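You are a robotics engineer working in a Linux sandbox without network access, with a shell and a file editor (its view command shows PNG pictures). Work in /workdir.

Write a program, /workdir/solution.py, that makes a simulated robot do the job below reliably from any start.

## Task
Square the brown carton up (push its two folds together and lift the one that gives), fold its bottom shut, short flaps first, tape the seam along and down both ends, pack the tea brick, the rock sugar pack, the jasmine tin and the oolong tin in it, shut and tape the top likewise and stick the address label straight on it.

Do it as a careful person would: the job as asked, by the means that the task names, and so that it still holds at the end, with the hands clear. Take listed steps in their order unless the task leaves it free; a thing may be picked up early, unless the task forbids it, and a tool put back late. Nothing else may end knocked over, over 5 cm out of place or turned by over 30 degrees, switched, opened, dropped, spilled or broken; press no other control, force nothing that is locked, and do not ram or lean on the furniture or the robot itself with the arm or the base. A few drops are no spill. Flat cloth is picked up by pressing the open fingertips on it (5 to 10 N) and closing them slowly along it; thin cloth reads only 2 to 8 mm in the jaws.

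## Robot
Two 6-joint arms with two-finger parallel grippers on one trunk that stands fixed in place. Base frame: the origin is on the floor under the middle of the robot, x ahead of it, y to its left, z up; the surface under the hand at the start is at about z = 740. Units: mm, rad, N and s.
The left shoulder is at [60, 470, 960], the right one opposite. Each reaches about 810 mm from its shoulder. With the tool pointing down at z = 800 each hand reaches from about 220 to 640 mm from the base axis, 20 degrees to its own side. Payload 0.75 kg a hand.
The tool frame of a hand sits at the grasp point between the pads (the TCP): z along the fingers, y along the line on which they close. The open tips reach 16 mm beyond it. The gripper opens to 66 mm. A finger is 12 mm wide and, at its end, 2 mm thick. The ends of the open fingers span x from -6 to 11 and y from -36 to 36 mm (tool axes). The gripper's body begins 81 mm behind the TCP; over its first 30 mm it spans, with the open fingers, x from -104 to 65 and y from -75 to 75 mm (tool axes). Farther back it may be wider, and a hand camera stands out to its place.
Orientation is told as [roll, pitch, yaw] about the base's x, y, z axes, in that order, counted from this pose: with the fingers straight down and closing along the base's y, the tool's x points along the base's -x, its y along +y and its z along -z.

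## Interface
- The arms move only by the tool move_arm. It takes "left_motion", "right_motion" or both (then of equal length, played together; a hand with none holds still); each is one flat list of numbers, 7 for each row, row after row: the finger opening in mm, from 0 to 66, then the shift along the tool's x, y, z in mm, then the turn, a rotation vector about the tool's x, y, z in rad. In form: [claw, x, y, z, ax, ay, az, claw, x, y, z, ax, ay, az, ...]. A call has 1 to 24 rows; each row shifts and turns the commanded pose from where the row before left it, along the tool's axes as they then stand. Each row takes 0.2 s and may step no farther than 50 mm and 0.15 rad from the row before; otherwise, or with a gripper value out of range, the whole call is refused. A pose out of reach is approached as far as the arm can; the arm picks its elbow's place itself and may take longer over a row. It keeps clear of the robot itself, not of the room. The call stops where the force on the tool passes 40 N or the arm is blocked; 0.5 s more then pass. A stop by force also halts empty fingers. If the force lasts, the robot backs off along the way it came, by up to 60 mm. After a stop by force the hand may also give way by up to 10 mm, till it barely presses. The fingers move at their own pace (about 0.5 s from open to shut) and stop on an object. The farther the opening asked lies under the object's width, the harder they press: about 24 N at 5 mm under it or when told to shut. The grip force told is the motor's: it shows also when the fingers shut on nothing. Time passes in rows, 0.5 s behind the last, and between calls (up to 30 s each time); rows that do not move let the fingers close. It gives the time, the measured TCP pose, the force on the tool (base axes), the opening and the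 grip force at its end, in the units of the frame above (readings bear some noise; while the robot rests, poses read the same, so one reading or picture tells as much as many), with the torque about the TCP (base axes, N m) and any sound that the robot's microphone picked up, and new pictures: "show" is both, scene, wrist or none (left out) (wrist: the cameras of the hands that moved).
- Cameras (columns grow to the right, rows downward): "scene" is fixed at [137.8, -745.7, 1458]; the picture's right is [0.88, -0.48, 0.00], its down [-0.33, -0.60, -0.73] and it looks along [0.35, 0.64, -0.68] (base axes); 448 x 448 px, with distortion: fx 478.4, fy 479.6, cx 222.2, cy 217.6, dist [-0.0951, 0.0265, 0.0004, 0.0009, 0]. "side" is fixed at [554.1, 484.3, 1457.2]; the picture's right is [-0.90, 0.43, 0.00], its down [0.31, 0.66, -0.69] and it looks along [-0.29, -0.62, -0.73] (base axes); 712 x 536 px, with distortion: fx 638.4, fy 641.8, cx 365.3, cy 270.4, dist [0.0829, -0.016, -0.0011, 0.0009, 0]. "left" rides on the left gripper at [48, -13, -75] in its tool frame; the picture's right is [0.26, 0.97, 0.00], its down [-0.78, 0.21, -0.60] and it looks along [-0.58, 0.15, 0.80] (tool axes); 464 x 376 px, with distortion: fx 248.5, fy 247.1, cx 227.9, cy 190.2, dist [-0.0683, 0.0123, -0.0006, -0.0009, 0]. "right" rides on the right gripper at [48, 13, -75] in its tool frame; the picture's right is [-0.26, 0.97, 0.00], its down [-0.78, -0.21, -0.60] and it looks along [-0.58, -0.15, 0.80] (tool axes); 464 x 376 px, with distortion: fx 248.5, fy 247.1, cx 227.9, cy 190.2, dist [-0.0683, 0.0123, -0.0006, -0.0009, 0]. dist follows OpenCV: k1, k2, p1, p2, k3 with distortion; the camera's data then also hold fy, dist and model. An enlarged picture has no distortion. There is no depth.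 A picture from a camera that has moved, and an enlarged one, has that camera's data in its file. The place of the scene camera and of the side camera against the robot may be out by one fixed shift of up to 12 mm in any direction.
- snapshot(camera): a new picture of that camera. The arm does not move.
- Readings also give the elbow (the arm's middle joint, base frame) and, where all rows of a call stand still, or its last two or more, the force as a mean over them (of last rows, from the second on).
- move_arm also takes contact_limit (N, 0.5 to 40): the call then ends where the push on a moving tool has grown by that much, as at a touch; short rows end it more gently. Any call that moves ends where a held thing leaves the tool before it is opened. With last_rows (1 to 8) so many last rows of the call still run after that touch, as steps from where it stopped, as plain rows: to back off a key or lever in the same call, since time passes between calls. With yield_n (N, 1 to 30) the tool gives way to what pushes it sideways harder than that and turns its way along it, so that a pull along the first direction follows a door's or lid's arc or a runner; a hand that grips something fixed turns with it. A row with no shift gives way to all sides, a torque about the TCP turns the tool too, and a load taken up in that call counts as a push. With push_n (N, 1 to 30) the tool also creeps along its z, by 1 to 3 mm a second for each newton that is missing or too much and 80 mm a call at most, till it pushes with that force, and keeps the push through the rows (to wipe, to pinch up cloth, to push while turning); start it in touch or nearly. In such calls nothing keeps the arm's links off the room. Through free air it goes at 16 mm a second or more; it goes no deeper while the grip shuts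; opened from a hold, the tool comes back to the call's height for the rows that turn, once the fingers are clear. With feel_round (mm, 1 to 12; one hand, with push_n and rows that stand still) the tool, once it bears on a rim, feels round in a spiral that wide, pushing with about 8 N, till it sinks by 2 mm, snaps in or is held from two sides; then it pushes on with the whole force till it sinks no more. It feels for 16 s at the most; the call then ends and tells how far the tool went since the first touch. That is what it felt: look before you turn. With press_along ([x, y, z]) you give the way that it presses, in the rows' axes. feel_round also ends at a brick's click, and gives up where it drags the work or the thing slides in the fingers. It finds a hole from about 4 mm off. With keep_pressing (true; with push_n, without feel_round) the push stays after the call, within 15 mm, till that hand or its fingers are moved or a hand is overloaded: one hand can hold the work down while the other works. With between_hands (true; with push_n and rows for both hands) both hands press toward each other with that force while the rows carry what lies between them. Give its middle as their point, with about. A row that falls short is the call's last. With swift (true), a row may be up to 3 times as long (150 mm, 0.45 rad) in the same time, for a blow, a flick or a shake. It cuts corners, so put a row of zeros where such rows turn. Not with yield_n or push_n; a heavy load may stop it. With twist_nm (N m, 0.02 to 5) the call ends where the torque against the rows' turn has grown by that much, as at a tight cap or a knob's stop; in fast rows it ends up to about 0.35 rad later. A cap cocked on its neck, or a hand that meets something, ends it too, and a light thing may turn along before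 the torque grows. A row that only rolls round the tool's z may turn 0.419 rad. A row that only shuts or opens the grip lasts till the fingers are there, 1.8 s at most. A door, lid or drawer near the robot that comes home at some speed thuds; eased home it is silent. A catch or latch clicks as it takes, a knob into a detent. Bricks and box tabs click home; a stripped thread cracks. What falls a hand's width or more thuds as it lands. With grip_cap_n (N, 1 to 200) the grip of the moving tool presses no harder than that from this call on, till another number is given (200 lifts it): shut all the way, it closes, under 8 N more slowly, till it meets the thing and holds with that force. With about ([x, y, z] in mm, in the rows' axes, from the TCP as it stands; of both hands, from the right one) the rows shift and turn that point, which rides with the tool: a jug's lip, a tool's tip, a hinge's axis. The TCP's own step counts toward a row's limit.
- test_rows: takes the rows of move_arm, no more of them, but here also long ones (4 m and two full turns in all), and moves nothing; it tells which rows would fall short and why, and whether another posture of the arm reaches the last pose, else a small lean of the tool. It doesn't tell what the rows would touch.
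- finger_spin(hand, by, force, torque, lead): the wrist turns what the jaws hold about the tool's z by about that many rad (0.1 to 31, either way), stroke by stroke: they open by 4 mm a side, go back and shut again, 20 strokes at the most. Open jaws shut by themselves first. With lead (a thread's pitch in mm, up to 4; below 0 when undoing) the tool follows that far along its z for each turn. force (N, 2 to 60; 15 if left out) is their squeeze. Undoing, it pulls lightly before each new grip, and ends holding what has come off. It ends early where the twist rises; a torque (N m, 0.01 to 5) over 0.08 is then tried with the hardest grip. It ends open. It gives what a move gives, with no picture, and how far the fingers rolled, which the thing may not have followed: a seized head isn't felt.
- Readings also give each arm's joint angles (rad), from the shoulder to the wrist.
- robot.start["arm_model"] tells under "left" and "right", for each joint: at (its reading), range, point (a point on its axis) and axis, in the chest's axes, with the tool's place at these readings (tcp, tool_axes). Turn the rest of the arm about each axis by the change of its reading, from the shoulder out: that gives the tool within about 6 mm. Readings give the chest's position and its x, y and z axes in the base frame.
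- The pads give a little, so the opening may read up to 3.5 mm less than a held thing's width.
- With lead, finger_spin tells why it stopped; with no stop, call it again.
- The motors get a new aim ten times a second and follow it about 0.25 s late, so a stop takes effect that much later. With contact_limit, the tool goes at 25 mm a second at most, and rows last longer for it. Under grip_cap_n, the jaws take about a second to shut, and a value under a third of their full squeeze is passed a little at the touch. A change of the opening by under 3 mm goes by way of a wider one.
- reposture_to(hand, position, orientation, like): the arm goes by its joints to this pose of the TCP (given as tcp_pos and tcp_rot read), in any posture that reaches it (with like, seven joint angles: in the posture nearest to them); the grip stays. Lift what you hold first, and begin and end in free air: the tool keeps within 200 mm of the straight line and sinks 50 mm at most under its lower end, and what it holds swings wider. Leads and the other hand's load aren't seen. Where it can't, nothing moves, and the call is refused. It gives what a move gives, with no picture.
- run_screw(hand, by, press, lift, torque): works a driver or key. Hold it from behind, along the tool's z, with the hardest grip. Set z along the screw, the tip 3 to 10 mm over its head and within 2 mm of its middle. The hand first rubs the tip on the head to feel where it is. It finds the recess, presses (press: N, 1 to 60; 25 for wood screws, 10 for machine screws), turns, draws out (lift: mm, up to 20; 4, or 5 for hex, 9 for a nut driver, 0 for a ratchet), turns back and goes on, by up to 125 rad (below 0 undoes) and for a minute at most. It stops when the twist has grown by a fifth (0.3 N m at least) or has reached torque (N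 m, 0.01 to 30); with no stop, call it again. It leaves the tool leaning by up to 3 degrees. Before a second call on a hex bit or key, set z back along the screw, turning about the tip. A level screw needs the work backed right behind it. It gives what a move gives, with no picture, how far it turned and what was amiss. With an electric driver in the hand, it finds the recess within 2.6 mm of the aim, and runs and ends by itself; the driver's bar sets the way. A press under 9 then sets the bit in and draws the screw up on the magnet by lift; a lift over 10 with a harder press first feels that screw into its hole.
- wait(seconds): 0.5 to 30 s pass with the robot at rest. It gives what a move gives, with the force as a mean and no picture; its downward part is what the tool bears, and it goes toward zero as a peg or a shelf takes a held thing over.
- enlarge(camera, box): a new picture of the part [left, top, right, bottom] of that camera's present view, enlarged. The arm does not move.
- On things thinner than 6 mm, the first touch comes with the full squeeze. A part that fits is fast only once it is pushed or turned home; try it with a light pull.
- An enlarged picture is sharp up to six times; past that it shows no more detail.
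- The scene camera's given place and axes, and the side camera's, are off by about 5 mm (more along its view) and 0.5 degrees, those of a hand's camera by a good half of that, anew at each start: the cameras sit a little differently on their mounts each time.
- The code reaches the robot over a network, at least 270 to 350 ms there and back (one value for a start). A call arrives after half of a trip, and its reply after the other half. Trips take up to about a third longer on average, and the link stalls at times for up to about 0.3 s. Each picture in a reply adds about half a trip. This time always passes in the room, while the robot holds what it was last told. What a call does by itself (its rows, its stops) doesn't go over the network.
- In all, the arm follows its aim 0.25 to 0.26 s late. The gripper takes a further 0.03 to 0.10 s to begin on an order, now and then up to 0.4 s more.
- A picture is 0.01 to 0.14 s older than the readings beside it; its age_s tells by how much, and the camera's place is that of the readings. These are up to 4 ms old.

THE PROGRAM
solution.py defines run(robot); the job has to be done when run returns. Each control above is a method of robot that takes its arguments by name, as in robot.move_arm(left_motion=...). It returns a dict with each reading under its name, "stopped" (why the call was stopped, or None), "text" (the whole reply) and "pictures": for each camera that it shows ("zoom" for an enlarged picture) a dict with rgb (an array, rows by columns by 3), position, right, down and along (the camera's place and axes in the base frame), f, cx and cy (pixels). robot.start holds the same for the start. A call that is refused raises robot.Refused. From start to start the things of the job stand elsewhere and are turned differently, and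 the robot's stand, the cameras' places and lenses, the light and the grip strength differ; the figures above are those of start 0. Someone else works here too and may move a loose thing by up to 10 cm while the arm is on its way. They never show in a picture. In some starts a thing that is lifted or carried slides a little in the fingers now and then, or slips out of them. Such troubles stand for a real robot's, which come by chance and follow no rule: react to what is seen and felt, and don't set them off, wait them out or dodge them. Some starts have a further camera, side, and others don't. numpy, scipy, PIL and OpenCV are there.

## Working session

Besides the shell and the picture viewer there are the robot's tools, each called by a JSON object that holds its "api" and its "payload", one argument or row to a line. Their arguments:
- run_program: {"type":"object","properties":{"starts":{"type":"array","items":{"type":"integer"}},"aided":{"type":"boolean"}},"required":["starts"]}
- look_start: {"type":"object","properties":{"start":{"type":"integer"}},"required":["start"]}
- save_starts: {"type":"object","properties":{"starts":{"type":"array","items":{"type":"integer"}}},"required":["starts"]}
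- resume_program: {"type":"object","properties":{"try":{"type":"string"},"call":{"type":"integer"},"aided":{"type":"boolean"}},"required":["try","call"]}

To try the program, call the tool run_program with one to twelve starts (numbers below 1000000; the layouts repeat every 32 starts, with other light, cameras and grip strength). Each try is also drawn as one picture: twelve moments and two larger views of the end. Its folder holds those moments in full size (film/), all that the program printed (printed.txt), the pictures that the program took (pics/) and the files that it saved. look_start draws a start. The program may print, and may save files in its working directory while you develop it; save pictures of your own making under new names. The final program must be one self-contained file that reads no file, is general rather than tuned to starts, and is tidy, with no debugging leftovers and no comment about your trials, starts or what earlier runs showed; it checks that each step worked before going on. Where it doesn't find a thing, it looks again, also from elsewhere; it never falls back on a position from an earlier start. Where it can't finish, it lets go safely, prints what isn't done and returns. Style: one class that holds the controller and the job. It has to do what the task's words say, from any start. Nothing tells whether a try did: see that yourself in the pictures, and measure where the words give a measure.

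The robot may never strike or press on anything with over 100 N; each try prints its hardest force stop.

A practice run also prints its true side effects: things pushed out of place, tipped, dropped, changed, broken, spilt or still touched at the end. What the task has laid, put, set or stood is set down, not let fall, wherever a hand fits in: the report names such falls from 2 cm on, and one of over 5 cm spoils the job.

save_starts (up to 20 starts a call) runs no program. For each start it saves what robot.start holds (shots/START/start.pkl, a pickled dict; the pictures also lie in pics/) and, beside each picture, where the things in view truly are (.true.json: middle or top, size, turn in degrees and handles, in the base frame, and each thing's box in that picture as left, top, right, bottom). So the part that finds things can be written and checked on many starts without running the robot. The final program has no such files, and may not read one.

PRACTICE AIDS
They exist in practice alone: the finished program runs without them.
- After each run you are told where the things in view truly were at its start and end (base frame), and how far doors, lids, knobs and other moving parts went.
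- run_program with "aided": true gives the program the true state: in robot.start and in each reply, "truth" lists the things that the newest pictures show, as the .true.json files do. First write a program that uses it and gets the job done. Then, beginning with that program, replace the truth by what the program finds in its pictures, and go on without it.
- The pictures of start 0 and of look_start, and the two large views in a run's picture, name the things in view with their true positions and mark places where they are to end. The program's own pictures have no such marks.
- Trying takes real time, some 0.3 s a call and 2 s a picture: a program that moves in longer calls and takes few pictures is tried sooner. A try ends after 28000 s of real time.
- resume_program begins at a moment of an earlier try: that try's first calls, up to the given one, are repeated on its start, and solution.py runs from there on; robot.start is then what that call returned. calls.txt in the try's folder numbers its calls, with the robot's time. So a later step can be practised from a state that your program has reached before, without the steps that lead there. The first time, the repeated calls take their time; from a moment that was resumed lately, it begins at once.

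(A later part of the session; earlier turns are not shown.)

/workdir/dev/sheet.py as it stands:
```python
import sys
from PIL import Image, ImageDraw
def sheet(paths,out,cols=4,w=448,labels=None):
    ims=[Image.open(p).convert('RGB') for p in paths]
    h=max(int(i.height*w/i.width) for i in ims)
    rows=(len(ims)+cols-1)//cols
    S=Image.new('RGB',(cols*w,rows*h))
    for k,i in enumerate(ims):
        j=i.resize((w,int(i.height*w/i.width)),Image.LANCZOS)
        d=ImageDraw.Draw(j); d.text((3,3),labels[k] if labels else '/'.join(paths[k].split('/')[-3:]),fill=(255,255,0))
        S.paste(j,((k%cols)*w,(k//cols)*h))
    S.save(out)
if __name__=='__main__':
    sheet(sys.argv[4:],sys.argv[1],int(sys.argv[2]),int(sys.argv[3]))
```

```bash
cd /workdir; cat src/d_square.py src/e_shut.py
```

```text
    # --------------------------------------------------------------------------------------------------- squaring

    def see_flat(self):
        self.park()
        self.note_flat(find_flat(self.snap(*HANDS, 'scene'), self.places['carton']))
        return self.places['carton']

    def fold_poses(self, place):
        """Poses with the shut fingertips at the folds: two of the left hand at the one that stays, with its tips
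        turned thin and turned broad, and one of the right hand at the one that gives."""
        stays, gives = placed(X * -190, place), placed(X * 190, place)
        return (by_tip(stays + Z, lean(place[2], 28, -90)), by_tip(stays + Z * 3, lean(place[2], 29, 180)),
                by_tip(gives + Z * 4, lean(place[2] + 180, 22, 180), TIP_EDGE))

    def flat_goal(self, place):
        """Where the flat carton leaves room for both hands and for its own opening."""
        rim = np.vstack([ring(190, 130, 8), grid((-145, -130, 8), (145, 130, 8), (4, 2, 1))])
        walls = [grid((-190 - up, -130, up), (0, 130, 0), (1, 9, 1)) for up in np.linspace(0, 115, 5)]
        poses = self.fold_poses((0, 0, 0))
        hands = [position - Z * TABLE + hand_points(0) @ axes.T + X * away
                 for (position, axes), away in zip(poses, (-10, -10, 15))]
        goals = np.vstack([place, grid((340, -330, -102), (440, -180, -72), (6, 16, 6))])
        room = self.free_around(swept(np.vstack([rim, *walls, *hands]), goals))
        change = goals - place
        change[:, 2] = wrap(change[:, 2])
        way = np.min([self.free_around(swept(rim, place + change * t)) for t in (0.2, 0.4, 0.6, 0.8)], 0)
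        support = swept(grid((-200, -50, 0), (200, 50, 0)), goals)[..., 0].min(1) - self.edge
        wrists = swept([backed(poses[0], HAND_LENGTH)[0] - Z * TABLE], goals)[:, 0] - self.arms['left'].shift
        reach = UPPER_ARM + FOREARM - np.linalg.norm(wrists - SHOULDER['left'], axis=1)
        scores = np.minimum.reduce([room, way + 10, support + 5, reach - 12, np.full(len(goals), 16)])
        scores -= np.linalg.norm((goals - FLAT_PLACE) * (0.1, 0.06, 0.35), axis=1)
        scores[0] += 5
        return goals[scores.argmax()]

    def dragging_ways(self, stops):
        """Poses in which the shut fingertips of each hand follow a spot of the flat carton through those places.

        The fingers stand steeply, as they slip on the card otherwise.
        """
        def way(hand, spots):
            def plan(points, swing, tilt):
                return [by_tip(point, lean(bearing(points[2] - SHOULDER[hand]) + swing, tilt)) for point in points]

            return self.choose(hand, plan, spots, (0, 20, -20, 40, -40), (25, 35, 15), enough=12, gap=0,
                               ignore=('table', 'carton', OTHER[hand]))

        tracks = np.swapaxes(swept(np.vstack([ring(150, 85, 9), ring(110, 40, 9)]), stops), 0, 1)
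        left = way('left', tracks[np.linalg.norm(tracks - SHOULDER['left'], axis=2).max(1).argsort()[:16]])
        opposite = 1.5 * placed(np.zeros(3), stops[0]) - 0.5 * left[0][0]
        tracks = tracks[np.linalg.norm(tracks[:, 0] - left[0][0], axis=1) > 190]
        return {'left': left, 'right': way('right', tracks[np.linalg.norm(tracks[:, 0] - opposite, axis=1).argsort()])}

    def slide_flat(self):
        """Slides the flat carton under two fingertips to where it can be opened."""
        share = 1.0
        for _ in range(5):
            place = self.see_flat()
            change = way_to(place, self.flat_goal(place))
            print(self.robot.calls, 'flat', place, 'true', self.true_flat() - place, 'change', change, share)  # DEV
            if not apart(place, place + change, 8, 3):
                return
            stops = place + np.linspace(0, min(share, 45 / (abs(change[2]) + 1)), 5)[:, None] * change
            try:
                ways, share = self.dragging_ways(stops), 1.0
            except Trouble:
                share /= 2
                continue
            for hand, way in ways.items():
                self.travel(hand, shifted(way[0], Z * 30), 0)
            self.settle(*HANDS, within=4)
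            self.move({hand: [(*way[0], Z * -6)] for hand, way in ways.items()}, step=12)
            drag = {hand: unit(way[-1][0] - way[0][0]) * 1.5 - Z * 6 for hand, way in ways.items()}
            self.rep('pressed'); print([(h, w[0][0] + w[0][1] @ TIP, w[-1][0] - w[0][0], w[0][1][:, 2]) for h, w in ways.items()]); self.shots()  # DEV
            self.move({hand: [(*pose, drag[hand]) for pose in way[1:]] for hand, way in ways.items()}, step=12)
            self.rep('dragged'); self.shots()  # DEV
            self.move({hand: [(*shifted(way[-1], Z * 70), Z * 0)] for hand, way in ways.items()})
            self.note_flat(stops[-1])
        self.see_flat()

    def touch_down(self, hand, pose, force):
        """Lowers a hand to a pose on the table, and tells by how much the table is higher than was thought."""
        self.go(hand, (*shifted(pose, -Z * 3), -Z * force), step=8)
        higher = self.pose(hand)[0][2] - pose[0][2]
        print('   touch', hand, round(higher, 1), self.true_flat() - self.places['carton'])  # DEV
        if higher > 4:
            raise Trouble(f'the {hand} fingertips came down on something')
        return higher

    def check_fold(self, lag):
        """The right fingertips must have the fold against them, neither holding them back nor letting them run on."""
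        if np.linalg.norm(self.pose('right')[0] - self.aim('right')[0]) > lag:
            away = heading(self.places['carton'][2]) * 15
            self.move({hand: [(*self.pose(hand), Z * 0), shifted(self.pose(hand), away * side + Z * 8),
                              shifted(self.pose(hand), away * side * 2 + Z * 70)]
                       for hand, side in (('left', -1), ('right', 1))}, step=10)
            raise Trouble('the fold did not come up')

    def open_tube(self, height):
        """Pushes the flat carton's folds together and lifts the one that gives, on past upright as card springs back.

        The fold only gives if the right fingertips, that high above the table, meet it between its two layers.
        """
        toward = -heading(self.places['carton'][2])
        place = self.places['carton'] + toward * 8
        left, broad, right = self.fold_poses(place)
        left, right = shifted(left, toward * 2), shifted(right, -toward * 22)
        self.travel('left', shifted(left, Z * 45), 0)
        self.travel('right', shifted(right, Z * 45), 0)
        self.move({'left': [shifted(left, Z * 14)], 'right': [shifted(right, Z * 14)]}, step=15)
        self.settle(*HANDS, within=2.5)
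        self.touch_down('left', left, 6)
        right = shifted(right, Z * (self.touch_down('right', right, 12) + height))
        self.go('right', (*right, Z * 0), step=8)
        self.settle('right', within=1)
        left, right = shifted(left, -Z * 3), shifted(right, toward * 22)
        self.go('right', (*right, toward * 3), step=5)
        self.rep('met'); self.tr()  # DEV
        self.move({'left': [(*left, -Z * 6 - toward * 12)], 'right': [(*right, toward * 15)]}, step=5)
        self.rep('push'); self.tr()  # DEV
        hinge = placed(X * 30 + Z * 3, place) + toward * 4

        def arc(angle, push, down=0.0, radius=160.0):
            point = hinge + radius * (Z * sin(angle) - toward * cos(angle))
            return *by_tip(point, right[1], TIP_EDGE), toward * push - Z * down

        self.go('right', shifted(right, Z * 22), step=3)
        self.rep('lift'); self.tr()  # DEV
        self.check_fold(20)
        self.move({'left': [(*left, -Z * 6 - toward * 3)], 'right': [arc(25, 7)]}, step=5)
        self.go('right', arc(40, 6, 1), step=6)
        self.rep('40'); self.tr()  # DEV
        self.check_fold(17)
        left = shifted(broad, toward * 8 - Z * 3)
        self.move({'left': [left], 'right': [arc(50, 6, 3)]}, step=16)
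        self.go('right', arc(60, 6, 6), arc(72, 6, 11), arc(84, 5, 18), step=8)
        self.rep('84'); self.tr()  # DEV
        self.check_fold(16)
        self.move({'left': [(*shifted(left, toward * 8 + Z * 12), Z * 0), shifted(left, toward * 35 + Z * 60),
                            shifted(left, toward * 110 + Z * 150), shifted(left, toward * 170 + Z * 200)],
                   'right': [arc(87, 4, 19), arc(93, 2, 18), arc(99, 0, 15), arc(105, 0, 12)]}, step=25)
        self.go('right', arc(115, 0, 9), arc(125, 0, 7), arc(134, 0, 7), step=8)
        self.robot.wait(seconds=10)
        self.rep('137'); self.tr()  # DEV
        self.go('right', arc(125, 0, 4), arc(110, 0, 3), arc(98, 0, 2), arc(90, 0, 0, 166), step=6)
        self.go('right', arc(84, 0, 0, 180), arc(78, 0, 0, 215), step=10)
        self.note_carton(np.r_[placed(X * -80, place)[:2], place[2] + 180], lying=True, shear=5, flaps=[0] * 4)

    def square_up(self):
        heights = iter((6.7, 5.3, 8, 6.7, 4, 9.3))

        def once():
            self.slide_flat()
            self.open_tube(next(heights))

        self.attempt(once, tries=6)

    def work_place(self):
        """Where the carton is best shut, taped and turned over: within reach of both arms and clear of the things."""
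        body = np.vstack([ring(120, 90, 20), ring(120, 135, 60), grid((120, -90, 70), (190, 90, 70), (2, 5, 1))])
        best, low, high = WORK_PLACES[self.carton.sealed]
        goals = grid((*low, best[2]), (*high, best[2]), (7, 11, 1))
        support = swept(ring(113, 83, 0), goals)[..., 0].min(1) - self.edge
        scores = np.minimum.reduce([self.free_around(swept(body, goals)), support + 25, np.full(len(goals), 25)])
        return goals[(scores - np.linalg.norm(goals - best, axis=1) * 0.2).argmax()]

    def stand_up(self):
        """Takes the carton by its far long flap, the upper one while it lies, and stands it square at the work place."""
        self.see_carton()
        carton, start, goal = self.carton, self.places['carton'], self.work_place()
        far, change, self.homes['carton'] = self.middle_height(), way_to(start, goal), goal

        def plan(along, skew, roll):
            poses = []
            for t, lift in ((0, 0), (0.02, 8), (0.2, 14), (0.4, 12), (0.6, 10), (0.8, 10), (1, 10)):
                tilt, shear = 90 * (1 - t) * carton.lying, carton.shear * (1 - t)
                height = far * cos(tilt) + (HALF_WIDE * cos(shear) + 1.5) * sin(tilt) + lift
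                point = turn(X, -tilt) @ (along - HALF_WIDE * sin(shear), -HALF_WIDE * cos(shear), HINGE_LONG + FLAP - 15)
                axes = turn(X, -tilt * 8 / 9) @ turn(Y, skew) @ DOWN @ turn(Z, roll)
                poses.append((placed(point + Z * height, start + change * t), turn(Z, start[2] + change[2] * t) @ axes))
            return [backed(poses[0], 50)] + poses + [shifted(poses[-1], Z * 42)]

        way = self.choose('right', plan, (0, 25, 50), (0, -15, 15, -30, 30), (0, 180), gap=50, ignore=('carton',))
        self.travel('right', way[0], 50)
        self.settle('right')
        self.go('right', way[1], step=20)
        if not 1 < self.grip('right', 0) < 7:
            self.grip('right', 50)
            self.go('right', way[0])
            raise Trouble('the flap was missed')
        self.go('right', *way[2:-1], step=18)
        self.settle('right', within=3)
        self.go('right', (*shifted(way[-2], -Z * 10), -Z * 2), step=6)
        self.note_carton(goal, lying=False, shear=0.0)
        self.rep('set'); self.tr()
        if not carton.sealed:
            push = [self.on_carton((HALF_LONG + off, 55, far + 25), lean(180, 33)) for off in (62, -12, 40)]
            self.travel('left', push[0][:2], 0)
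            self.go('left', push[1], step=8)
            self.rep('square'); self.tr()
            self.go('left', push[2], step=8)
            self.rep('back'); self.tr()
        self.grip('right', 40)
        self.go('right', (*way[-1], Z * 0))

    # ------------------------------------------------------------------------------------------------------ shutting

    def middle_height(self):
        """How far the middle of the standing carton's walls is above the table."""
        return HINGE_LONG + (BOARD / 2 if self.carton.sealed else FLAP)

    def from_left(self):
        """The left hand's axes at the carton's top, as flat as it can be while its wrist stays bent."""
        return lean(180, 47 if self.carton.sealed else 51)

    def flap_point(self, outward, across, angle, radius, off=5.0):
        """A point off the outer face of the upper flap on that side, when the flap is folded by that angle."""
        reach, hinge = (HALF_LONG, HINGE_SHORT) if outward[0] else (HALF_WIDE, HINGE_LONG)
        return (outward * (reach - radius * sin(angle) + off * cos(angle)) + across
                + Z * (self.middle_height() + hinge + radius * cos(angle) + off * sin(angle)))

    def fold_short_flaps(self):
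        """Folds both short flaps in against each other; then the open right fingers take over and hold both."""
        self.note_carton(self.places['carton'] - (0, 0, self.carton.shear / 2), shear=0.0)
        upright, finger = turn(Z, -10) @ turn(X, -5) @ frame(-Z, -Y), np.array([2.5, WIDE / 2, 16])
        left, right = [], []
        for angle, off, push, down in ((0, 28, 0, 0), (0, 5, 0, 0), (25, 4, 2, 2), (50, 4, 2, 4), (75, 3, 1, 5), (100, 2, 0, 5)):
            left.append(self.on_carton(self.flap_point(X, Y * 3, angle * 1.05, 62 - angle / 10, off + 2),
                                       self.from_left(), (-push, 0, -down)))
            right.append(self.on_carton(self.flap_point(-X, Y * (6 + angle / 8), angle, 62, off), upright, (push, 0, -down), finger))
        self.travel('left', left[0][:2], 0)
        self.travel('right', shifted(right[0], Z * 55), WIDE)
        self.go('right', right[0], step=20)
        self.settle(*HANDS, within=2.5)
        for k in range(1, 6):
            self.move({'left': left[k:k + 1], 'right': right[k:k + 1]}, step=9)
            self.rep('pushed'); self.tr()
        self.settle(*HANDS, within=4)
        self.rep('shorts'); self.tr()
        self.go('right', self.on_carton((0, 19, self.middle_height() + HINGE_SHORT - 11), upright, (0, 0, -7)), step=5)
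        self.rep('centre'); self.tr()
        self.go('left', (*shifted(left[-1], Z * 25), Z * 0), backed(shifted(left[-1], Z * 25), 100), step=15)
        self.rep('handed'); self.tr()

    def fold_long_flaps(self):
        """The left hand pinches the far long flap and turns it over the short ones, which frees the right hand to shut
        the near one. Then the open left fingers shut the far flap and hold both down."""
        def pinch(angle, down):
            point = self.flap_point(-Y, X * 86, angle, 46, 0)
            return self.on_carton(point, turn(X, -angle) @ lean(180, 47), (0, 0, -down), np.zeros(3))

        self.travel('left', backed(pinch(0, 0), 75), 56, margin=15)
        self.settle('left', within=3)
        self.go('left', pinch(0, 0), step=20)
        self.settle('left', within=3)
        self.grip('left', 0)
        self.rep('pinch'); self.tr()
        self.go('left', pinch(16, 2), pinch(32, 4), pinch(46, 6), step=9)
        self.rep('rolled'); self.tr()
        self.go('right', (*shifted(self.aim('right'), Z * 30), Z * 0), shifted(self.aim('right'), Z * 130), step=15)
        self.rep('up'); self.tr()
        right = [self.on_carton(self.flap_point(Y, X * 5, angle, radius, off), lean(-90, 47 if self.carton.sealed else 55), (0, -push, -down))
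                 for angle, radius, off, push, down in ((0, 68, 32, 0, 0), (0, 68, 6, 0, 0), (25, 66, 5, 2, 2.5),
                                                        (50, 62, 5, 2, 4.5), (75, 58, 5, 1, 6), (93, 56, 5, 0, 7))]
        self.travel('right', right[0][:2], 0)
        self.settle('right', within=3)
        self.go('right', *right[1:], step=9)
        self.rep('near'); self.tr()
        self.go('left', pinch(62, 4), step=9)
        self.robot.wait(seconds=10)
        self.go('left', pinch(40, 0), step=9)
        self.grip('left', 24)
        self.go('left', backed(self.aim('left'), 75), step=15)
        self.rep('out'); self.tr()
        outer = np.array([2.5, 26, 16])
        left = [self.on_carton(self.flap_point(-Y, X * 70, angle, radius, off), self.from_left(), (0, push, -down), outer)
                for angle, radius, off, push, down in ((15, 68, 25, 0, 0), (28, 68, 5, 0, 0), (45, 68, 4, 2.5, 2.5),
                                                       (62, 67, 4, 2.5, 4.5), (78, 62, 3, 1, 6), (91, 56, 2, 0, 11))]
        self.arms['left'].gap = 52
        self.go('left', backed(left[0], 70), left[0])
        self.settle('left', within=3)
        for pose in left[1:]:
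            self.move({'left': [pose], 'right': [(*right[-1][:2], right[-1][2] - pose[2] * (0.7, 0.7, 0))]}, step=9)
            self.rep('far'); self.tr()
        self.go('right', (*backed(right[-1], 15), Z * 0), backed(right[-1], 90))
        self.rep('held'); self.tr()
        self.robot.wait(seconds=10)
        self.go('left', (*shifted(left[-1], Z * 15), Z * 0), shifted(left[-1], Z * 80), step=15)
        self.note_carton(self.places['carton'], flaps=SPRUNG)

    def shut(self):
        """Folds the upper flaps in. The long ones spring back halfway, and keep the short ones down."""
        self.line_up()
        self.fold_short_flaps()
        self.fold_long_flaps()
        self.see_carton()
        if min(self.carton.flaps[:2]) < 70 or min(self.carton.flaps[2:]) < 35:
            raise Trouble('the flaps did not stay folded')
```

```bash
cd /workdir; cat src/g_turn.py src/h_pack.py
```

```text
    # ------------------------------------------------------------------------------------- moving the whole carton

    def end_ways(self, stops):
        """Poses for a fingertip of each hand at the carton's end walls.

        A stop tells the carton's place, how far off the wall the tip is, where on it (y and z), and its push.
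        """
        def way(hand, side, swings, tilts):
            def plan(swing, tilt):
                return [self.on_carton((side * (HALF_LONG + off), y, z), lean(90 + side * 90 + swing, tilt),
                                       X * -side * push, place=place) for place, off, y, z, push in stops]

            return self.choose(hand, plan, swings, tilts, gap=0, ignore=('carton', OTHER[hand]))

        return {'left': way('left', 1, (-10, -20, 0, -30, 10, 22, 34), (60, 66, 54, 72, 48)),
                'right': way('right', -1, (-25, -32, -39, -18, -48, 0), (64, 70, 58, 52))}

    def follow(self, ways):
        """Brings both hands to the start of their ways, and takes them along these together."""
        for hand, way in ways.items():
            self.travel(hand, way[0][:2], 0, margin=30)
        self.settle(*HANDS, within=3)
        for k in range(1, len(ways['left'])):
            self.move({hand: way[k:k + 1] for hand, way in ways.items()}, step=10)
            self.rep(str(k)); self.tr()  # DEV

    def astray(self, slack=1.0):
        return apart(self.places['carton'], self.homes['carton'], 25 * slack, 9 * slack)

    def slide_carton(self):
        """Slides the standing carton to its work place between two fingertips."""
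        start, goal, z = self.places['carton'], self.homes['carton'], self.middle_height() + 10
        stops = [(start, 45, 0, z, 0), (start, 2, 0, z, 0)]
        stops += [(start + way_to(start, goal) * t, 2, 0, z, 7) for t in (0, 0.5, 1)]
        self.follow(self.end_ways(stops + [(goal, 2, 0, z, 0), (goal, 45, 0, z, 0)]))
        self.note_carton(goal)

    def line_up(self, slack=1.0):
        """Looks at the standing carton, and takes it back to its work place if it has strayed from there."""
        self.see_carton(states=[SPRUNG])
        for _ in range(3):
            if not self.astray(slack):
                return
            if self.carton.sealed or min(self.carton.flaps) > 30:
                self.slide_carton()
            else:
                self.stand_up()
            self.see_carton()

    def tip_over(self):
        """Lifts the carton between two fingertips, off its middle, so that it swings round onto its far wall."""
        self.line_up(2)
        place, near, below = self.places['carton'], 56.0, 25.0
        start, rest = self.middle_height() - below, HALF_WIDE + near
        stops = [(45, near, start, 0), (2, near, start, 0), (2, near, start, 8), (2, near, 200, 8), (2, 45, 168, 8),
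                 (2, below, rest, 8), (2, below, rest, 0), (45, below, rest, 0)]
        with self.keeping_out((-92, -170, 0), (92, 190, 340)):
            ways = self.end_ways([(place, *stop) for stop in stops])
        self.follow(ways)
        self.note_carton(place, lying=True, sealed=True, flaps=[0] * 4)

    # ------------------------------------------------------------------------------------------------------ packing

    def gap_around(self, name, places, height):
        """How far one of the goods in each of those places is from the other things, at that height."""
        model = self.models[name]
        rim = model.parts[0] if model.round else ring(model.length / 2, model.width / 2, 0)
        return self.free_around(swept(rim * (1, 1, 0) + Z * height, np.array(places)), (name,))

    def is_free(self, name, places):
        return (places[:, 0] > self.edge + 45) & (self.gap_around(name, places, 10) > 8)

    def grasp_room(self, hand, name, places, tilt, roll=0):
        """The room for taking a thing up from each of those places, and from all that look alike."""
        model = self.models[name]
        plans = [gripping(model, same, tilt, roll) for place in places for same in alike(model, place)]
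        room = self.room(hand, plans, gap=WIDE, ignore=(name, 'table', OTHER[hand])).reshape(len(places), -1)
        return np.minimum(room, self.gap_around(name, places, LABEL_HEIGHT)[:, None] * 2)

    def pick(self, hand, name, tilt, roll=0):
        """Takes up one of the goods, after a last look at it between the open fingers."""
        model, place = self.models[name], self.places[name]
        self.note(name, alike(model, place)[self.grasp_room(hand, name, [place], tilt, roll).argmax()])
        self.park(OTHER[hand])
        self.travel(hand, gripping(model, self.places[name], tilt, roll)[0], WIDE, margin=30)
        self.settle(hand, within=3)
        place = self.places[name] + self.see_again(name, self.snap(hand))
        way = gripping(model, place, tilt, roll)
        self.go(hand, way[1], step=20)
        self.settle(hand, within=1.5)
        self.go(hand, way[2], step=12)
        self.settle(hand, within=2.5)
        if abs(self.grip(hand, 0) - model.width + 1) > 5:
            self.grip(hand, WIDE)
            self.go(hand, way[0])
            self.fallen.add(name)
            raise Trouble(f'the {name} was missed')
        self.rep('shut', hand); print(self.true_place(name))  # DEV
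        position, axes = self.pose(hand)
        self.note(name, place)
        self.hold(hand, name, (placed(np.zeros(3), place) - position) @ axes * [1, 0, 1], axes.T @ turn(Z, place[2]))
        self.go(hand, way[-1], step=20)

    def lower(self, hand, pose):
        """Lowers one of the goods to that pose, or till it rests on something, and lets go of it."""
        arm, width = self.arms[hand], self.models[self.arms[hand].load.name].width
        for up in (32, 22, 12, 0):
            self.go(hand, shifted(pose, Z * up), step=8)
            if self.pose(hand)[0][2] > self.aim(hand)[0][2] + 8:
                break
            if up == 12:
                self.settle(hand)
        if self.opening(hand) < width - 8:
            raise Trouble(f'the {arm.load.name} is not in the hand')
        arm.load = EMPTY
        self.go(hand, (*self.aim(hand), -Z * 2), step=5)
        self.rep('down', hand)  # DEV
        self.grip(hand, min(width + 9, WIDE))

    def set_down(self, hand, place):
        """Sets the goods that a hand holds on the table."""
        name, pose = self.arms[hand].load.name, self.carrying(hand, placed(np.zeros(3), place), turn(Z, place[2]))
        self.travel(hand, shifted(pose, Z * 65), margin=30)
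        self.settle(hand, within=3)
        self.lower(hand, pose)
        self.arms[hand].gap = WIDE
        self.go(hand, (*backed(pose, 20), Z * 0), backed(pose, 70), step=20)
        self.note(name, place)

    def free_hands(self):
        """Puts back whatever a hand still holds."""
        for hand, arm in self.arms.items():
            if arm.load.name == 'tape gun':
                self.lay_gun_down()
            elif arm.load.name:
                self.set_down(hand, self.places[arm.load.name])

    def slide_goods(self, name):
        """Slides a thing that no hand can take, under two fingertips, to where one can."""
        model, place = self.models[name], self.places[name]
        goals = places_near(place, 80, 0 if model.round else 50, (9, 9, 1 if model.round else 7))
        goals = goals[np.linalg.norm((goals - place)[:, :2], axis=1) > 1]
        goals = goals[np.all([self.is_free(name, place + (goals - place) * t) for t in (0.4, 0.7, 1)], 0)]
        rooms = [self.grasp_room(hand, name, goals, tilt).max(1) for hand, tilt in product(HANDS, (12, 30))]
        merit = np.minimum(np.max(rooms, 0), 22) - np.linalg.norm(goals - place, axis=1) * 0.05

        def plan(hand, goal, swing, tilt):
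            ahead = bearing(np.r_[place[:2], 0] - SHOULDER[hand]) + swing
            way = [by_tip(placed(Z * model.height, place + change), lean(ahead + change[2], tilt), TIP_EDGE)
                   for change in np.linspace(0, goal - place, 4)]
            return [shifted(way[0], Z * 35), *way, shifted(way[-1], Z * 35)]

        options = list(product(HANDS, goals[np.argsort(-merit)[:25]], (0, 20, -20, 40, -40), (30, 42, 54)))
        rooms = [self.room(hand, [plan(*option) for option in options if option[0] == hand], gap=26,
                           ignore=(name, OTHER[hand])) for hand in HANDS]
        best = (np.minimum(rooms, 14) - np.linspace(0, 8, len(options) // 2)).argmax()
        if np.ravel(rooms)[best] < 0:
            raise Trouble(f'there is no room to take the {name}')
        hand, way = options[best][0], plan(*options[best])
        print('   slide', name, np.ravel(rooms)[best], options[best])  # DEV
        self.park(OTHER[hand])
        self.travel(hand, way[0], 26, margin=30)
        self.settle(hand)
        self.go(hand, (*way[1], -Z * 5), (*way[2], unit(way[2][0] - way[1][0]) * 2 - Z * 5), *way[3:5], step=9)
        self.go(hand, (*way[5], Z * 0), step=15)
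        self.note(name, options[best][1])

    def carry(self, name, goals):
        """Moves one of the goods to the first of the goals that leaves room, or at least to where it can be taken."""
        plans = []
        for hand, tilt, roll in product(HANDS, (20, 32, 8, 44), (0, 180)):
            taking = min(self.grasp_room(hand, name, [self.places[name]], tilt, roll).max(), 16) - len(plans) * 0.5
            if taking > max([4] + [plan[0] for plan in plans]):
                room = np.minimum(self.grasp_room(hand, name, goals, tilt, roll), taking)
                k, way = np.unravel_index(room.argmax(), room.shape)
                plans.append((room.max(), hand, tilt, roll, alike(self.models[name], goals[k])[way]))
        room, hand, tilt, roll, goal = max(plans, key=lambda plan: plan[0], default=[0] * 5)
        if room < 4:
            return self.slide_goods(name)
        print('   carry', name, room, hand, tilt, roll, goal)  # DEV
        self.pick(hand, name, tilt, roll)
        self.set_down(hand, goal)

    def set_aside(self, name):
        """Moves one of the goods to the left, as far as a hand can take it."""
        self.free_hands()
        self.see(name)
        spots = grid((300, -60, -90), (540, 270, 60), (9, 12, 1 if self.models[name].round else 6))
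        reach = np.linalg.norm(spots[:, :2] - SHOULDER['left'][:2], axis=1)
        self.carry(name, spots[reach.argsort()][(self.is_free(name, spots) & (reach < 660))[reach.argsort()]])

    def gather(self):
        """Fetches the goods that only the right hand can reach, before the carton stands in its way."""
        for name, _ in product(GOODS, range(3)):
            if np.linalg.norm(self.places[name][:2] - SHOULDER['left'][:2]) > 690:
                self.attempt(self.set_aside, name)

    def bring_near(self, name):
        """A step toward a place where the right hand can take a thing in the way that fits into the carton."""
        spots = grid((260, -80, 0), (500, 100, 165), (13, 10, 1 if self.models[name].round else 12))
        spots = spots[self.is_free(name, spots)]
        room = self.grasp_room('right', name, spots, SLOTS[name][3]).max(1)
        if (room > 14).sum() > 2:
            return self.carry(name, spots[np.argsort(-room)[:min(25, (room > 14).sum())]])
        others = [other for other in GOODS if other in self.obstacles and other != name]
        if not others:
            raise Trouble(f'there is no room to pass the {name} on')
        self.set_aside(min(others, key=lambda other: np.linalg.norm(self.places[other][:2] - (370, -20))))

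    def lower_in(self, name):
        """Sets what the right hand holds on the carton's floor; the hand passes between the flaps on a slant."""
        x, y, yaw, _ = SLOTS[name]

        def above(up):
            point = np.array([x, y, 2 * BOARD + 1 + up]) - heading(yaw) * np.clip((up - 85) / 2, 0, 40)
            place = self.places['carton']
            return self.carrying('right', placed(point, place), turn(Z, place[2] + yaw))

        self.travel('right', above(215), margin=30)
        self.see_carton(('left',))
        if self.astray(1.3):
            raise Trouble('the carton has been moved')
        way = [above(up) for up in (215, 165, 110, 85, 50)]
        for pose in way[1:]:
            self.go('right', pose, step=14)
            self.settle('right')
        self.lower('right', above(0))
        self.tr(); print(self.true_place(name), placed((x, y, 0), self.places['carton']))  # DEV
        self.go('right', (*way[-1], Z * 0), *way[-2::-1], step=14)

    def in_carton(self):
        """The goods whose colour shows in the carton in one of two looks from above."""
        self.park('left')
        place, shown = self.places['carton'], set()
        points = placed(grid((-100, -70, 30), (100, 70, 30), (41, 29, 1)), place)
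        for joints in spread_out(self.viewpoints('right', placed(Z * 25, place), (320, 370, 420), (0, 8), margin=35), 2):
            view = self.look_from('right', joints)
            print('   in carton', {name: int(sample(view.masks[name], project(view, points)).sum()) for name in GOODS})  # DEV
            shown |= {name for name in GOODS if sample(view.masks[name], project(view, points)).sum() > 15}
        return shown

    def pack_one(self, name):
        self.free_hands()
        if self.astray():
            self.line_up()
        if name in self.fallen and name in self.in_carton():
            return self.obstacles.pop(name, None)
        for _ in range(6):
            if self.grasp_room('right', name, [self.see(name)], SLOTS[name][3]).max() > 6:
                self.pick('right', name, SLOTS[name][3])
                return self.lower_in(name)
            self.bring_near(name)
        raise Trouble(f'the {name} cannot be brought within reach')

    def pack(self):
        self.attempt(self.line_up)
        for name in GOODS:
            self.attempt(self.pack_one, name, tries=6)
        for name in sorted(set(GOODS) - self.attempt(self.in_carton)):
            try:
                self.seek(name, self.snap(*self.cameras))
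            except Trouble:
                print(f'The {name} was set into the carton, but does not show there, nor on the table.')
            else:
                self.attempt(self.pack_one, name, tries=6)
```

```bash
cd /workdir; cat src/i_label.py src/x_job.py src/y_run.py; ls runs/107_start5 runs/107_start5/pics | tail -40
```

```text
    # ---------------------------------------------------------------------------------------------------- labelling

    def label_ways(self):
        """The left hand's poses that peel the label off by its free end, and those that lay it on the far flap."""
        place, top = self.places['label'], self.top_height()

        def ways(skew, roll, pitch):
            def axes(pitch):
                return turn(Y, pitch) @ turn(Z, skew) @ frame(X, Y * roll)

            taking = [by_tip(placed((x, 0, LABEL_HEIGHT + z), place), turn(Z, place[2]) @ axes(pitch + more))
                      for x, z, more in ((-38, -2, 0), (-36, 12, 3), (-30, 30, 5), (-25, 55, 5), (-30, 110, 0))]
            laying = [self.on_carton(LABEL_SPOT + (x, 0, top + z), turn(Z, 180) @ axes(17))[:2]
                      for x, z in ((26, 70), (26, 44), (32, 30), (36, 18), (37, 9), (60, 12), (90, 30))]
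            return [backed(taking[0], 40)] + taking, laying

        options = list(product((0, -12, 20, -20, 28, -28, -36), (1, -1), (20, 15, 27)))
        takings, layings = zip(*(ways(*option) for option in options))
        room = np.minimum(self.room('left', takings, gap=24, ignore=('label',)),
                          self.room('left', layings, gap=0, ignore=('carton',)))
        best = (np.minimum(room, 20) - np.abs(options) @ (0.1, 0, 0.1)).argmax()
        self.left_room = room[best], options[best]  # DEV
        if room[best] < -8:
            raise Trouble('the left hand has no room to take the label')
        return takings[best], layings[best]

    def find_label(self, views, parts):
        """By how much a label of that shape is shifted and turned from its spot on the carton's top."""
        def shape(change):
            moved = [part @ turn(Z, change[2]).T + (change[0], change[1], self.top_height()) for part in parts]
            return [placed(part + LABEL_SPOT, self.places['carton']) for part in moved]

        fits = [fit(views, shape, (0, y, yaw), (8, 8, 6), (12, 6, 2.5), inside='white', outside=('coloured', 'table'))
                for y, yaw in product((0, -14, 14), (0, -12, 12))]
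        change, agreeing = max(fits, key=lambda result: result[1])
        self.seen = views, change, agreeing, shape(change); print('   label', change, round(agreeing, 2))
        if agreeing < 0.3:
            raise Trouble('the label is not where it should be')
        return change

    def pressing_label(self, along, up=0.0, force=0.0):
        return self.on_carton(LABEL_SPOT + (along - up * 0.6, 0, self.top_height() + up), lean(0, 28), (0, 0, -force), TIP_EDGE)

    def take_label(self):
        """Brings the label over its spot, and returns the poses that lay it down from there."""
        self.see('label')
        taking, laying = self.label_ways()
        self.travel('left', taking[0], 24)
        self.settle('left')
        self.see_again('label', self.snap('left', *self.fixed))
        self.go('left', taking[1], step=10)
        self.settle('left', within=1.5)
        self.grip('left', 0)
        self.go('left', *taking[2:], step=8)
        self.arms['left'].load = HELD_LABEL
        try:
            self.travel('left', laying[0], margin=30)
        finally:
            self.arms['left'].load = EMPTY
        self.settle('left', within=1.5)
        self.travel('right', self.pressing_label(-25, 130)[:2], WIDE, show='wrist')
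        change = self.find_label([self.view('right', self.reading['pictures']['right'])], hanging_label((26, 0, 70))); lab(self, 'over')
        spot, twist = placed(LABEL_SPOT, self.places['carton']), turn(Z, -change[2])
        seen = spot + turn(Z, self.places['carton'][2]) @ (0, change[1], 0)
        return [(spot + twist @ (position - seen), twist @ axes) for position, axes in laying]

    def stick_label(self, laying):
        """Lays the label down from its far end. The right fingers hold it while the left ones come off its glue."""
        self.go('left', *laying[:2], step=6)
        self.settle('left', within=1.5)
        self.go('left', *laying[2:5], step=5); lab(self, 'laid')
        self.arms['right'].gap = 40
        self.go('right', self.pressing_label(-25, 15))
        self.go('right', self.pressing_label(-25, 0, 7), step=6); lab(self, 'held'); self.rep()
        self.grip('left', 8)
        self.go('left', *laying[5:], step=5); lab(self, 'off')
        self.go('right', self.pressing_label(-25, 12), step=10)
        self.park('left')

    def press_label(self):
        """Presses the label on all over, and checks that it lies straight."""
        self.travel('right', self.pressing_label(-40, 12)[:2], margin=10)
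        for gap, alongs in ((46, (-40, -13, 13, 40)), (0, (40, 13, -13, -40))):
            self.grip('right', gap)
            for along in alongs:
                self.go('right', *(self.pressing_label(along, *press) for press in ((10, 0), (0, 8), (0, 8), (10, 0))), step=9)
        self.go('right', self.pressing_label(-40, 60))
        self.see_carton()
        view = self.look_at('right', placed(LABEL_SPOT + Z * self.top_height(), self.places['carton']), (200, 260), (10, 25))
        change = self.find_label([view], [grid((-50, -35, 0), (50, 35, 0.2))]); lab(self, 'end')
        if abs(change[2]) > 6:
            raise Trouble('the label is not straight')

    def label(self):
        self.attempt(self.line_up)
        self.stick_label(self.attempt(self.take_label))
        self.attempt(self.press_label)

    # ------------------------------------------------------------------------------------------------------ the job

    def steps(self):
        def tried(step):
            return partial(self.attempt, step)

        return [('finding the things', tried(self.survey)), ('fetching the far goods', self.gather),
                ('squaring the carton up', self.square_up), ('standing it bottom up', tried(self.stand_up)),
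                ('shutting the bottom', tried(self.shut)), ('taping the bottom', self.tape),
                ('tipping the carton over', tried(self.tip_over)), ('standing it upright', tried(self.stand_up)),
                ('packing the goods', self.pack), ('shutting the top', tried(self.shut)), ('taping the top', self.tape),
                ('sticking the label on', self.label), ('clearing the hands away', tried(self.park))]

    def let_go(self):
        """Takes the hands off the work, puts back what they hold and parks them."""
        for step in [partial(self.back_off, hand) for hand in HANDS] + [self.free_hands, self.park]:
            with suppress(Exception):
                step()

    def do_job(self):
        steps = self.steps()
        for k, (_, step) in enumerate(steps):
            try:
                step()
            except Exception as trouble:
                print(f'Giving up, as {trouble}. Not done: {", ".join(name for name, _ in steps[k:])}.')
                return self.let_go()
        print('The carton is packed, taped and labelled.')


def run(robot):
    Packer(robot).do_job()
375_right.json
375_right.png
377_right.json
377_right.png
378_scene.json
378_scene.png
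379_side.json
379_side.png
384_scene.json
384_scene.png
385_side.json
385_side.png
386_right.json
386_right.png
388_right.json
388_right.png
389_scene.json
389_scene.png
390_side.json
390_side.png
395_scene.json
395_scene.png
396_side.json
396_side.png
397_right.json
397_right.png
400_right.json
400_right.png
401_scene.json
401_scene.png
402_side.json
402_side.png
403_scene.json
403_scene.png
404_right.json
404_right.png
405_left.json
405_left.png
406_side.json
406_side.png
```

```bash
cd /workdir; P=runs/107_start5/pics; python3 dev/sheet.py tmp/o.png 4 400 $P/397_right.png $P/400_right.png $P/401_scene.png $P/402_side.png; grep -n "moved" -B3 runs/107_start43/log.txt | cut -c1-200
```

```text
127-219 spot tape gun 3 None 0.27  | [ 540. -749.  150.] 0.40 err [ 7. 15.] yaw -24 tilt 176 | None 0.27  | [ 531. -761.  172.] 0.54 err [-2.  3.] yaw -2 tilt 176
128-   over [ 531.3 -761.2  172.4] (np.float64(3.4746344185545013), [array([ 358.7, -586.4,   -5.1]), (500, -600), 15, 0])
129-225 spot tape gun 3 [ 527. -733.  174.] 0.54 err [-6. 31.] yaw -0 tilt 176
130:Once more, as the tape gun has been moved.
```

View /workdir/tmp/o.png

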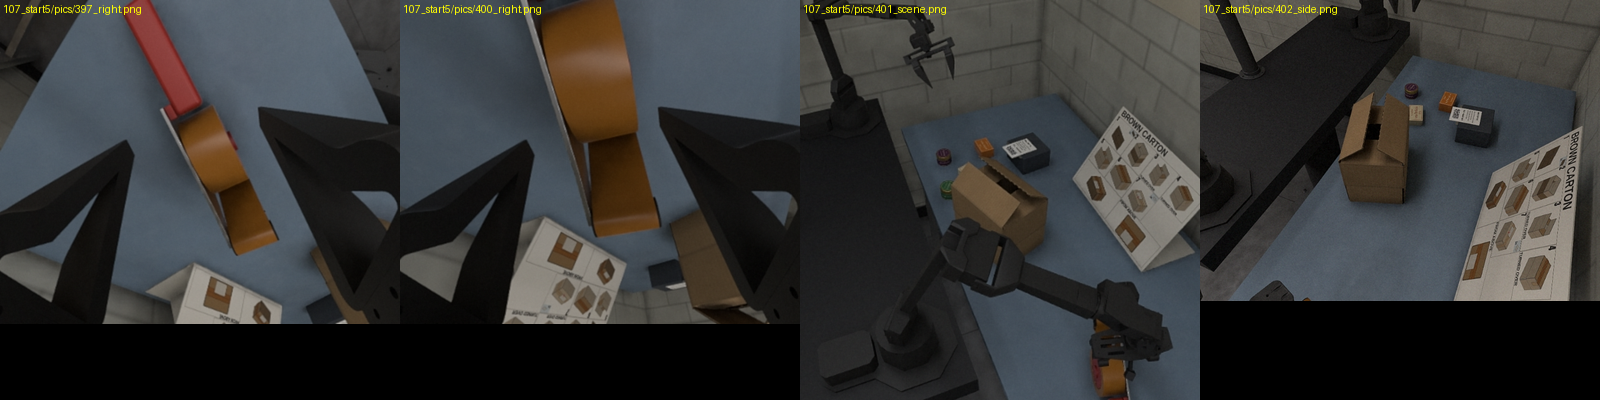

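```bash
cd /workdir; sed -n 112,165p runs/107_start43/log.txt | cut -c1-220
```

```text
   far wall 86 0 70.53332500798227
192  aim [137.   4.  -0.] at [136.   5.   3.] F [-6.  3. -3.] TRUE [140.   4.   1.] phi 116 dip 1  box -4 -5 1
193  aim [139.   4. -14.] at [138.   3. -11.] F [-7.  2. -2.] TRUE [140.   4. -11.] phi 87 dip 1  box -4 -5 1
197  aim [139.   4. -14.] at [125.  -1. -15.] F [ 7. -4. -7.] TRUE [127.   0. -17.] phi 86 dip 3  box -4 -5 1
198  aim [125.   4. -14.] at [122.   1. -14.] F [13. -4. -9.] TRUE [125.   1. -13.] phi 86 dip 1 R box -6 -5 1
199  aim [122.   4. -43.] at [121.   1. -37.] F [ 1.  3. -0.] TRUE [127.   3. -40.] phi 86 dip 1 R box -8 -6 1
200  aim [122.   4. -52.] at [121.   1. -48.] F [1. 4. 0.] TRUE [127.   4. -50.] phi 86 dip 1 R box -8 -6 1
201  aim [136.   4. -48.] at [136.   5. -50.] F [-0. -0. -7.] TRUE [142.   5. -51.] phi 91 dip 1  box -8 -6 1
205 seat [3.2 0.7 3.  0.2] 0.79 21.7 33.0
207 seat [ 0.3  2.6  0.3 -0.6] 0.82 21.7 33.2
209 seat [ 0.5  0.6 -1.8 -0.5] 0.87 21.7 33.0
   gun way back (np.float64(5.730912114624427), [np.float64(6.3), 0, (500, -600)])
210 STOP l F[-1.  0. -0.] lag[ 4. -0.  8.] g0 r F[ 4.  0. -3.] lag[ 5. 35.  2.] g0 
Once more, as the arm stopped: stopped in row 18 (right hand): the held thing left the tool; the commanded pose is now the measured one.
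216 spot tape gun 3 None 0.27  | [ 533. -745.  157.] 0.30 err [ 0. 19.] yaw -17 tilt 176 | None 0.27  | [ 531. -759.  173.] 0.43 err [-2.  5.] yaw -1 tilt 176
219 spot tape gun 3 None 0.27  | [ 540. -749.  150.] 0.40 err [ 7. 15.] yaw -24 tilt 176 | None 0.27  | [ 531. -761.  172.] 0.54 err [-2.  3.] yaw -2 tilt 176
   over [ 531.3 -761.2  172.4] (np.float64(3.4746344185545013), [array([ 358.7, -586.4,   -5.1]), (500, -600), 15, 0])
225 spot tape gun 3 [ 527. -733.  174.] 0.54 err [-6. 31.] yaw -0 tilt 176
Once more, as the tape gun has been moved.
231 spot tape gun 3 None 0.27  | None 0.27  | None 0.27  | [ 534. -762.  174.] 0.70 err [1. 2.] yaw -0 tilt 176
   over [ 533.6 -761.7  173.8] (np.float64(4.768729644067093), [array([ 358.7, -586.4,   -5.1]), (500, -600), 15, 180])
236 spot tape gun 3 [ 531. -764.  174.] 0.67 err [-2.  0.] yaw -0 tilt 176
251 spot tape gun 3 [ 337. -586.   -4.] 0.57 err [-2.  2.] yaw 1 tilt 0 | [ 347. -584.    2.] 0.32 err [8. 4.] yaw 7 tilt 0 | None 0.27  | [ 370. -590.   -3.] 0.43 err [31. -2.] yaw 2 tilt 0
254 spot tape gun 3 [ 335. -586.   -4.] 0.65 err [-4.  2.] yaw 1 tilt 0 | [ 343. -584.    3.] 0.35 err [4. 4.] yaw 8 tilt 0 | None 0.27  | [ 331. -588.   -3.] 0.32 err [-8. -0.] yaw 2 tilt 0
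260  seen [ 401.9 -171.8  112.4    1.1   88.8   88.4   87.5   90.3] agree 0.61 true-seen [ 8.4 -4.1]
        off(a,y,yaw) -6 -6 2 z 871 tilt 90 BB=90 BT=2 FB=90 LB=90 LW=90 RB=90
   taped [1 1 1 1 1 1 1 1 1 1 1 1 1 1 1]
[5 call 268 t 662 cpu 83]
==== 6 tipping the carton over
272  seen [ 402.1 -171.9  112.3    0.9   89.8   88.4   90.4   91.1] agree 0.63 true-seen [ 5.1 -2.7]
        off(a,y,yaw) -4 -3 1 z 871 tilt 90 BB=90 BT=2 FB=90 LB=90 LW=90 RB=90
275 1 l F[-4.  9.  3.] lag[1. 1. 1.] g0 r F[ 5. -3. -3.] lag[ 2. -4.  0.] g0 
     off(a,y,yaw) -4 -4 1 z 871 tilt 90 BB=90 BT=2 FB=90 LB=90 LW=90 RB=90
276 2 l F[-5. 12. -0.] lag[-0.  0.  1.] g0 r F[  5. -11.  -0.] lag[ 3. -5.  2.] g0 
     off(a,y,yaw) -5 -3 1 z 872 tilt 90 BB=90 BT=2 FB=90 LB=90 LW=90 RB=90
277 3 l F[-4. 11. -4.] lag[ 2.  2. -2.] g0 r F[  3. -10.  -3.] lag[ 2. -5. -1.] g0 
     off(a,y,yaw) -5 -38 -0 z 976 tilt 159 BB=90 BT=2 FB=90 LB=90 LW=90 RB=90
278 4 l F[-2.  8.  2.] lag[-1.  1. -0.] g0 r F[ 0. -8.  0.] lag[ 3. -5.  0.] g0 
     off(a,y,yaw) -6 -50 -0 z 946 tilt 159 BB=90 BT=2 FB=90 LB=90 LW=90 RB=90
279 5 l F[-6. 12.  2.] lag[-0.  1.  0.] g0 r F[ 0. -8.  1.] lag[ 4. -4.  1.] g0 
     off(a,y,yaw) -6 -79 -0 z 911 tilt 176 BB=90 BT=2 FB=90 LB=90 LW=90 RB=90
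280 6 l F[ 1. -0.  2.] lag[-0.  2. -1.] g0 r F[-3. -0.  1.] lag[ 4. -3.  0.] g0 
     off(a,y,yaw) -6 -79 -0 z 905 tilt 180 BB=90 BT=2 FB=90 LB=90 LW=90 RB=90
281 7 l F[ 3. -4. -2.] lag[-2. -1.  1.] g0 r F[-4.  1.  1.] lag[-1. -1.  0.] g0 
     off(a,y,yaw) -6 -79 -0 z 905 tilt 180 BB=90 BT=2 FB=90 LB=90 LW=90 RB=90
[6 call 281 t 684 cpu 85]
==== 7 standing it upright
287  seen [ 398.1 -176.7  111.5    0.1   -1.4   -1.     0.     0.6] agree 0.59 true-seen [ 0.4 -6.1]
        (array([ 402., -178.,  905.]), -68.0, 180) BB=90 FB=90 LB=90 LW=90 RB=90
293 set l F[ 0. -1. -2.] lag[4. 2. 6.] g66 r F[-1.  1.  6.] lag[-1. -0. -1.] g2 
     off(a,y,yaw) -5 -3 0 z 792 tilt 90 BB=90 FB=90 LB=90 LW=90 RB=90
[7 call 295 t 712 cpu 87]
==== 8 packing the goods
300  seen [ 400.4 -206.6  109.5   -0.1   -1.    -0.1    0.6    0.8] agree 0.70 true-seen [ 3.5 -4. ]
```

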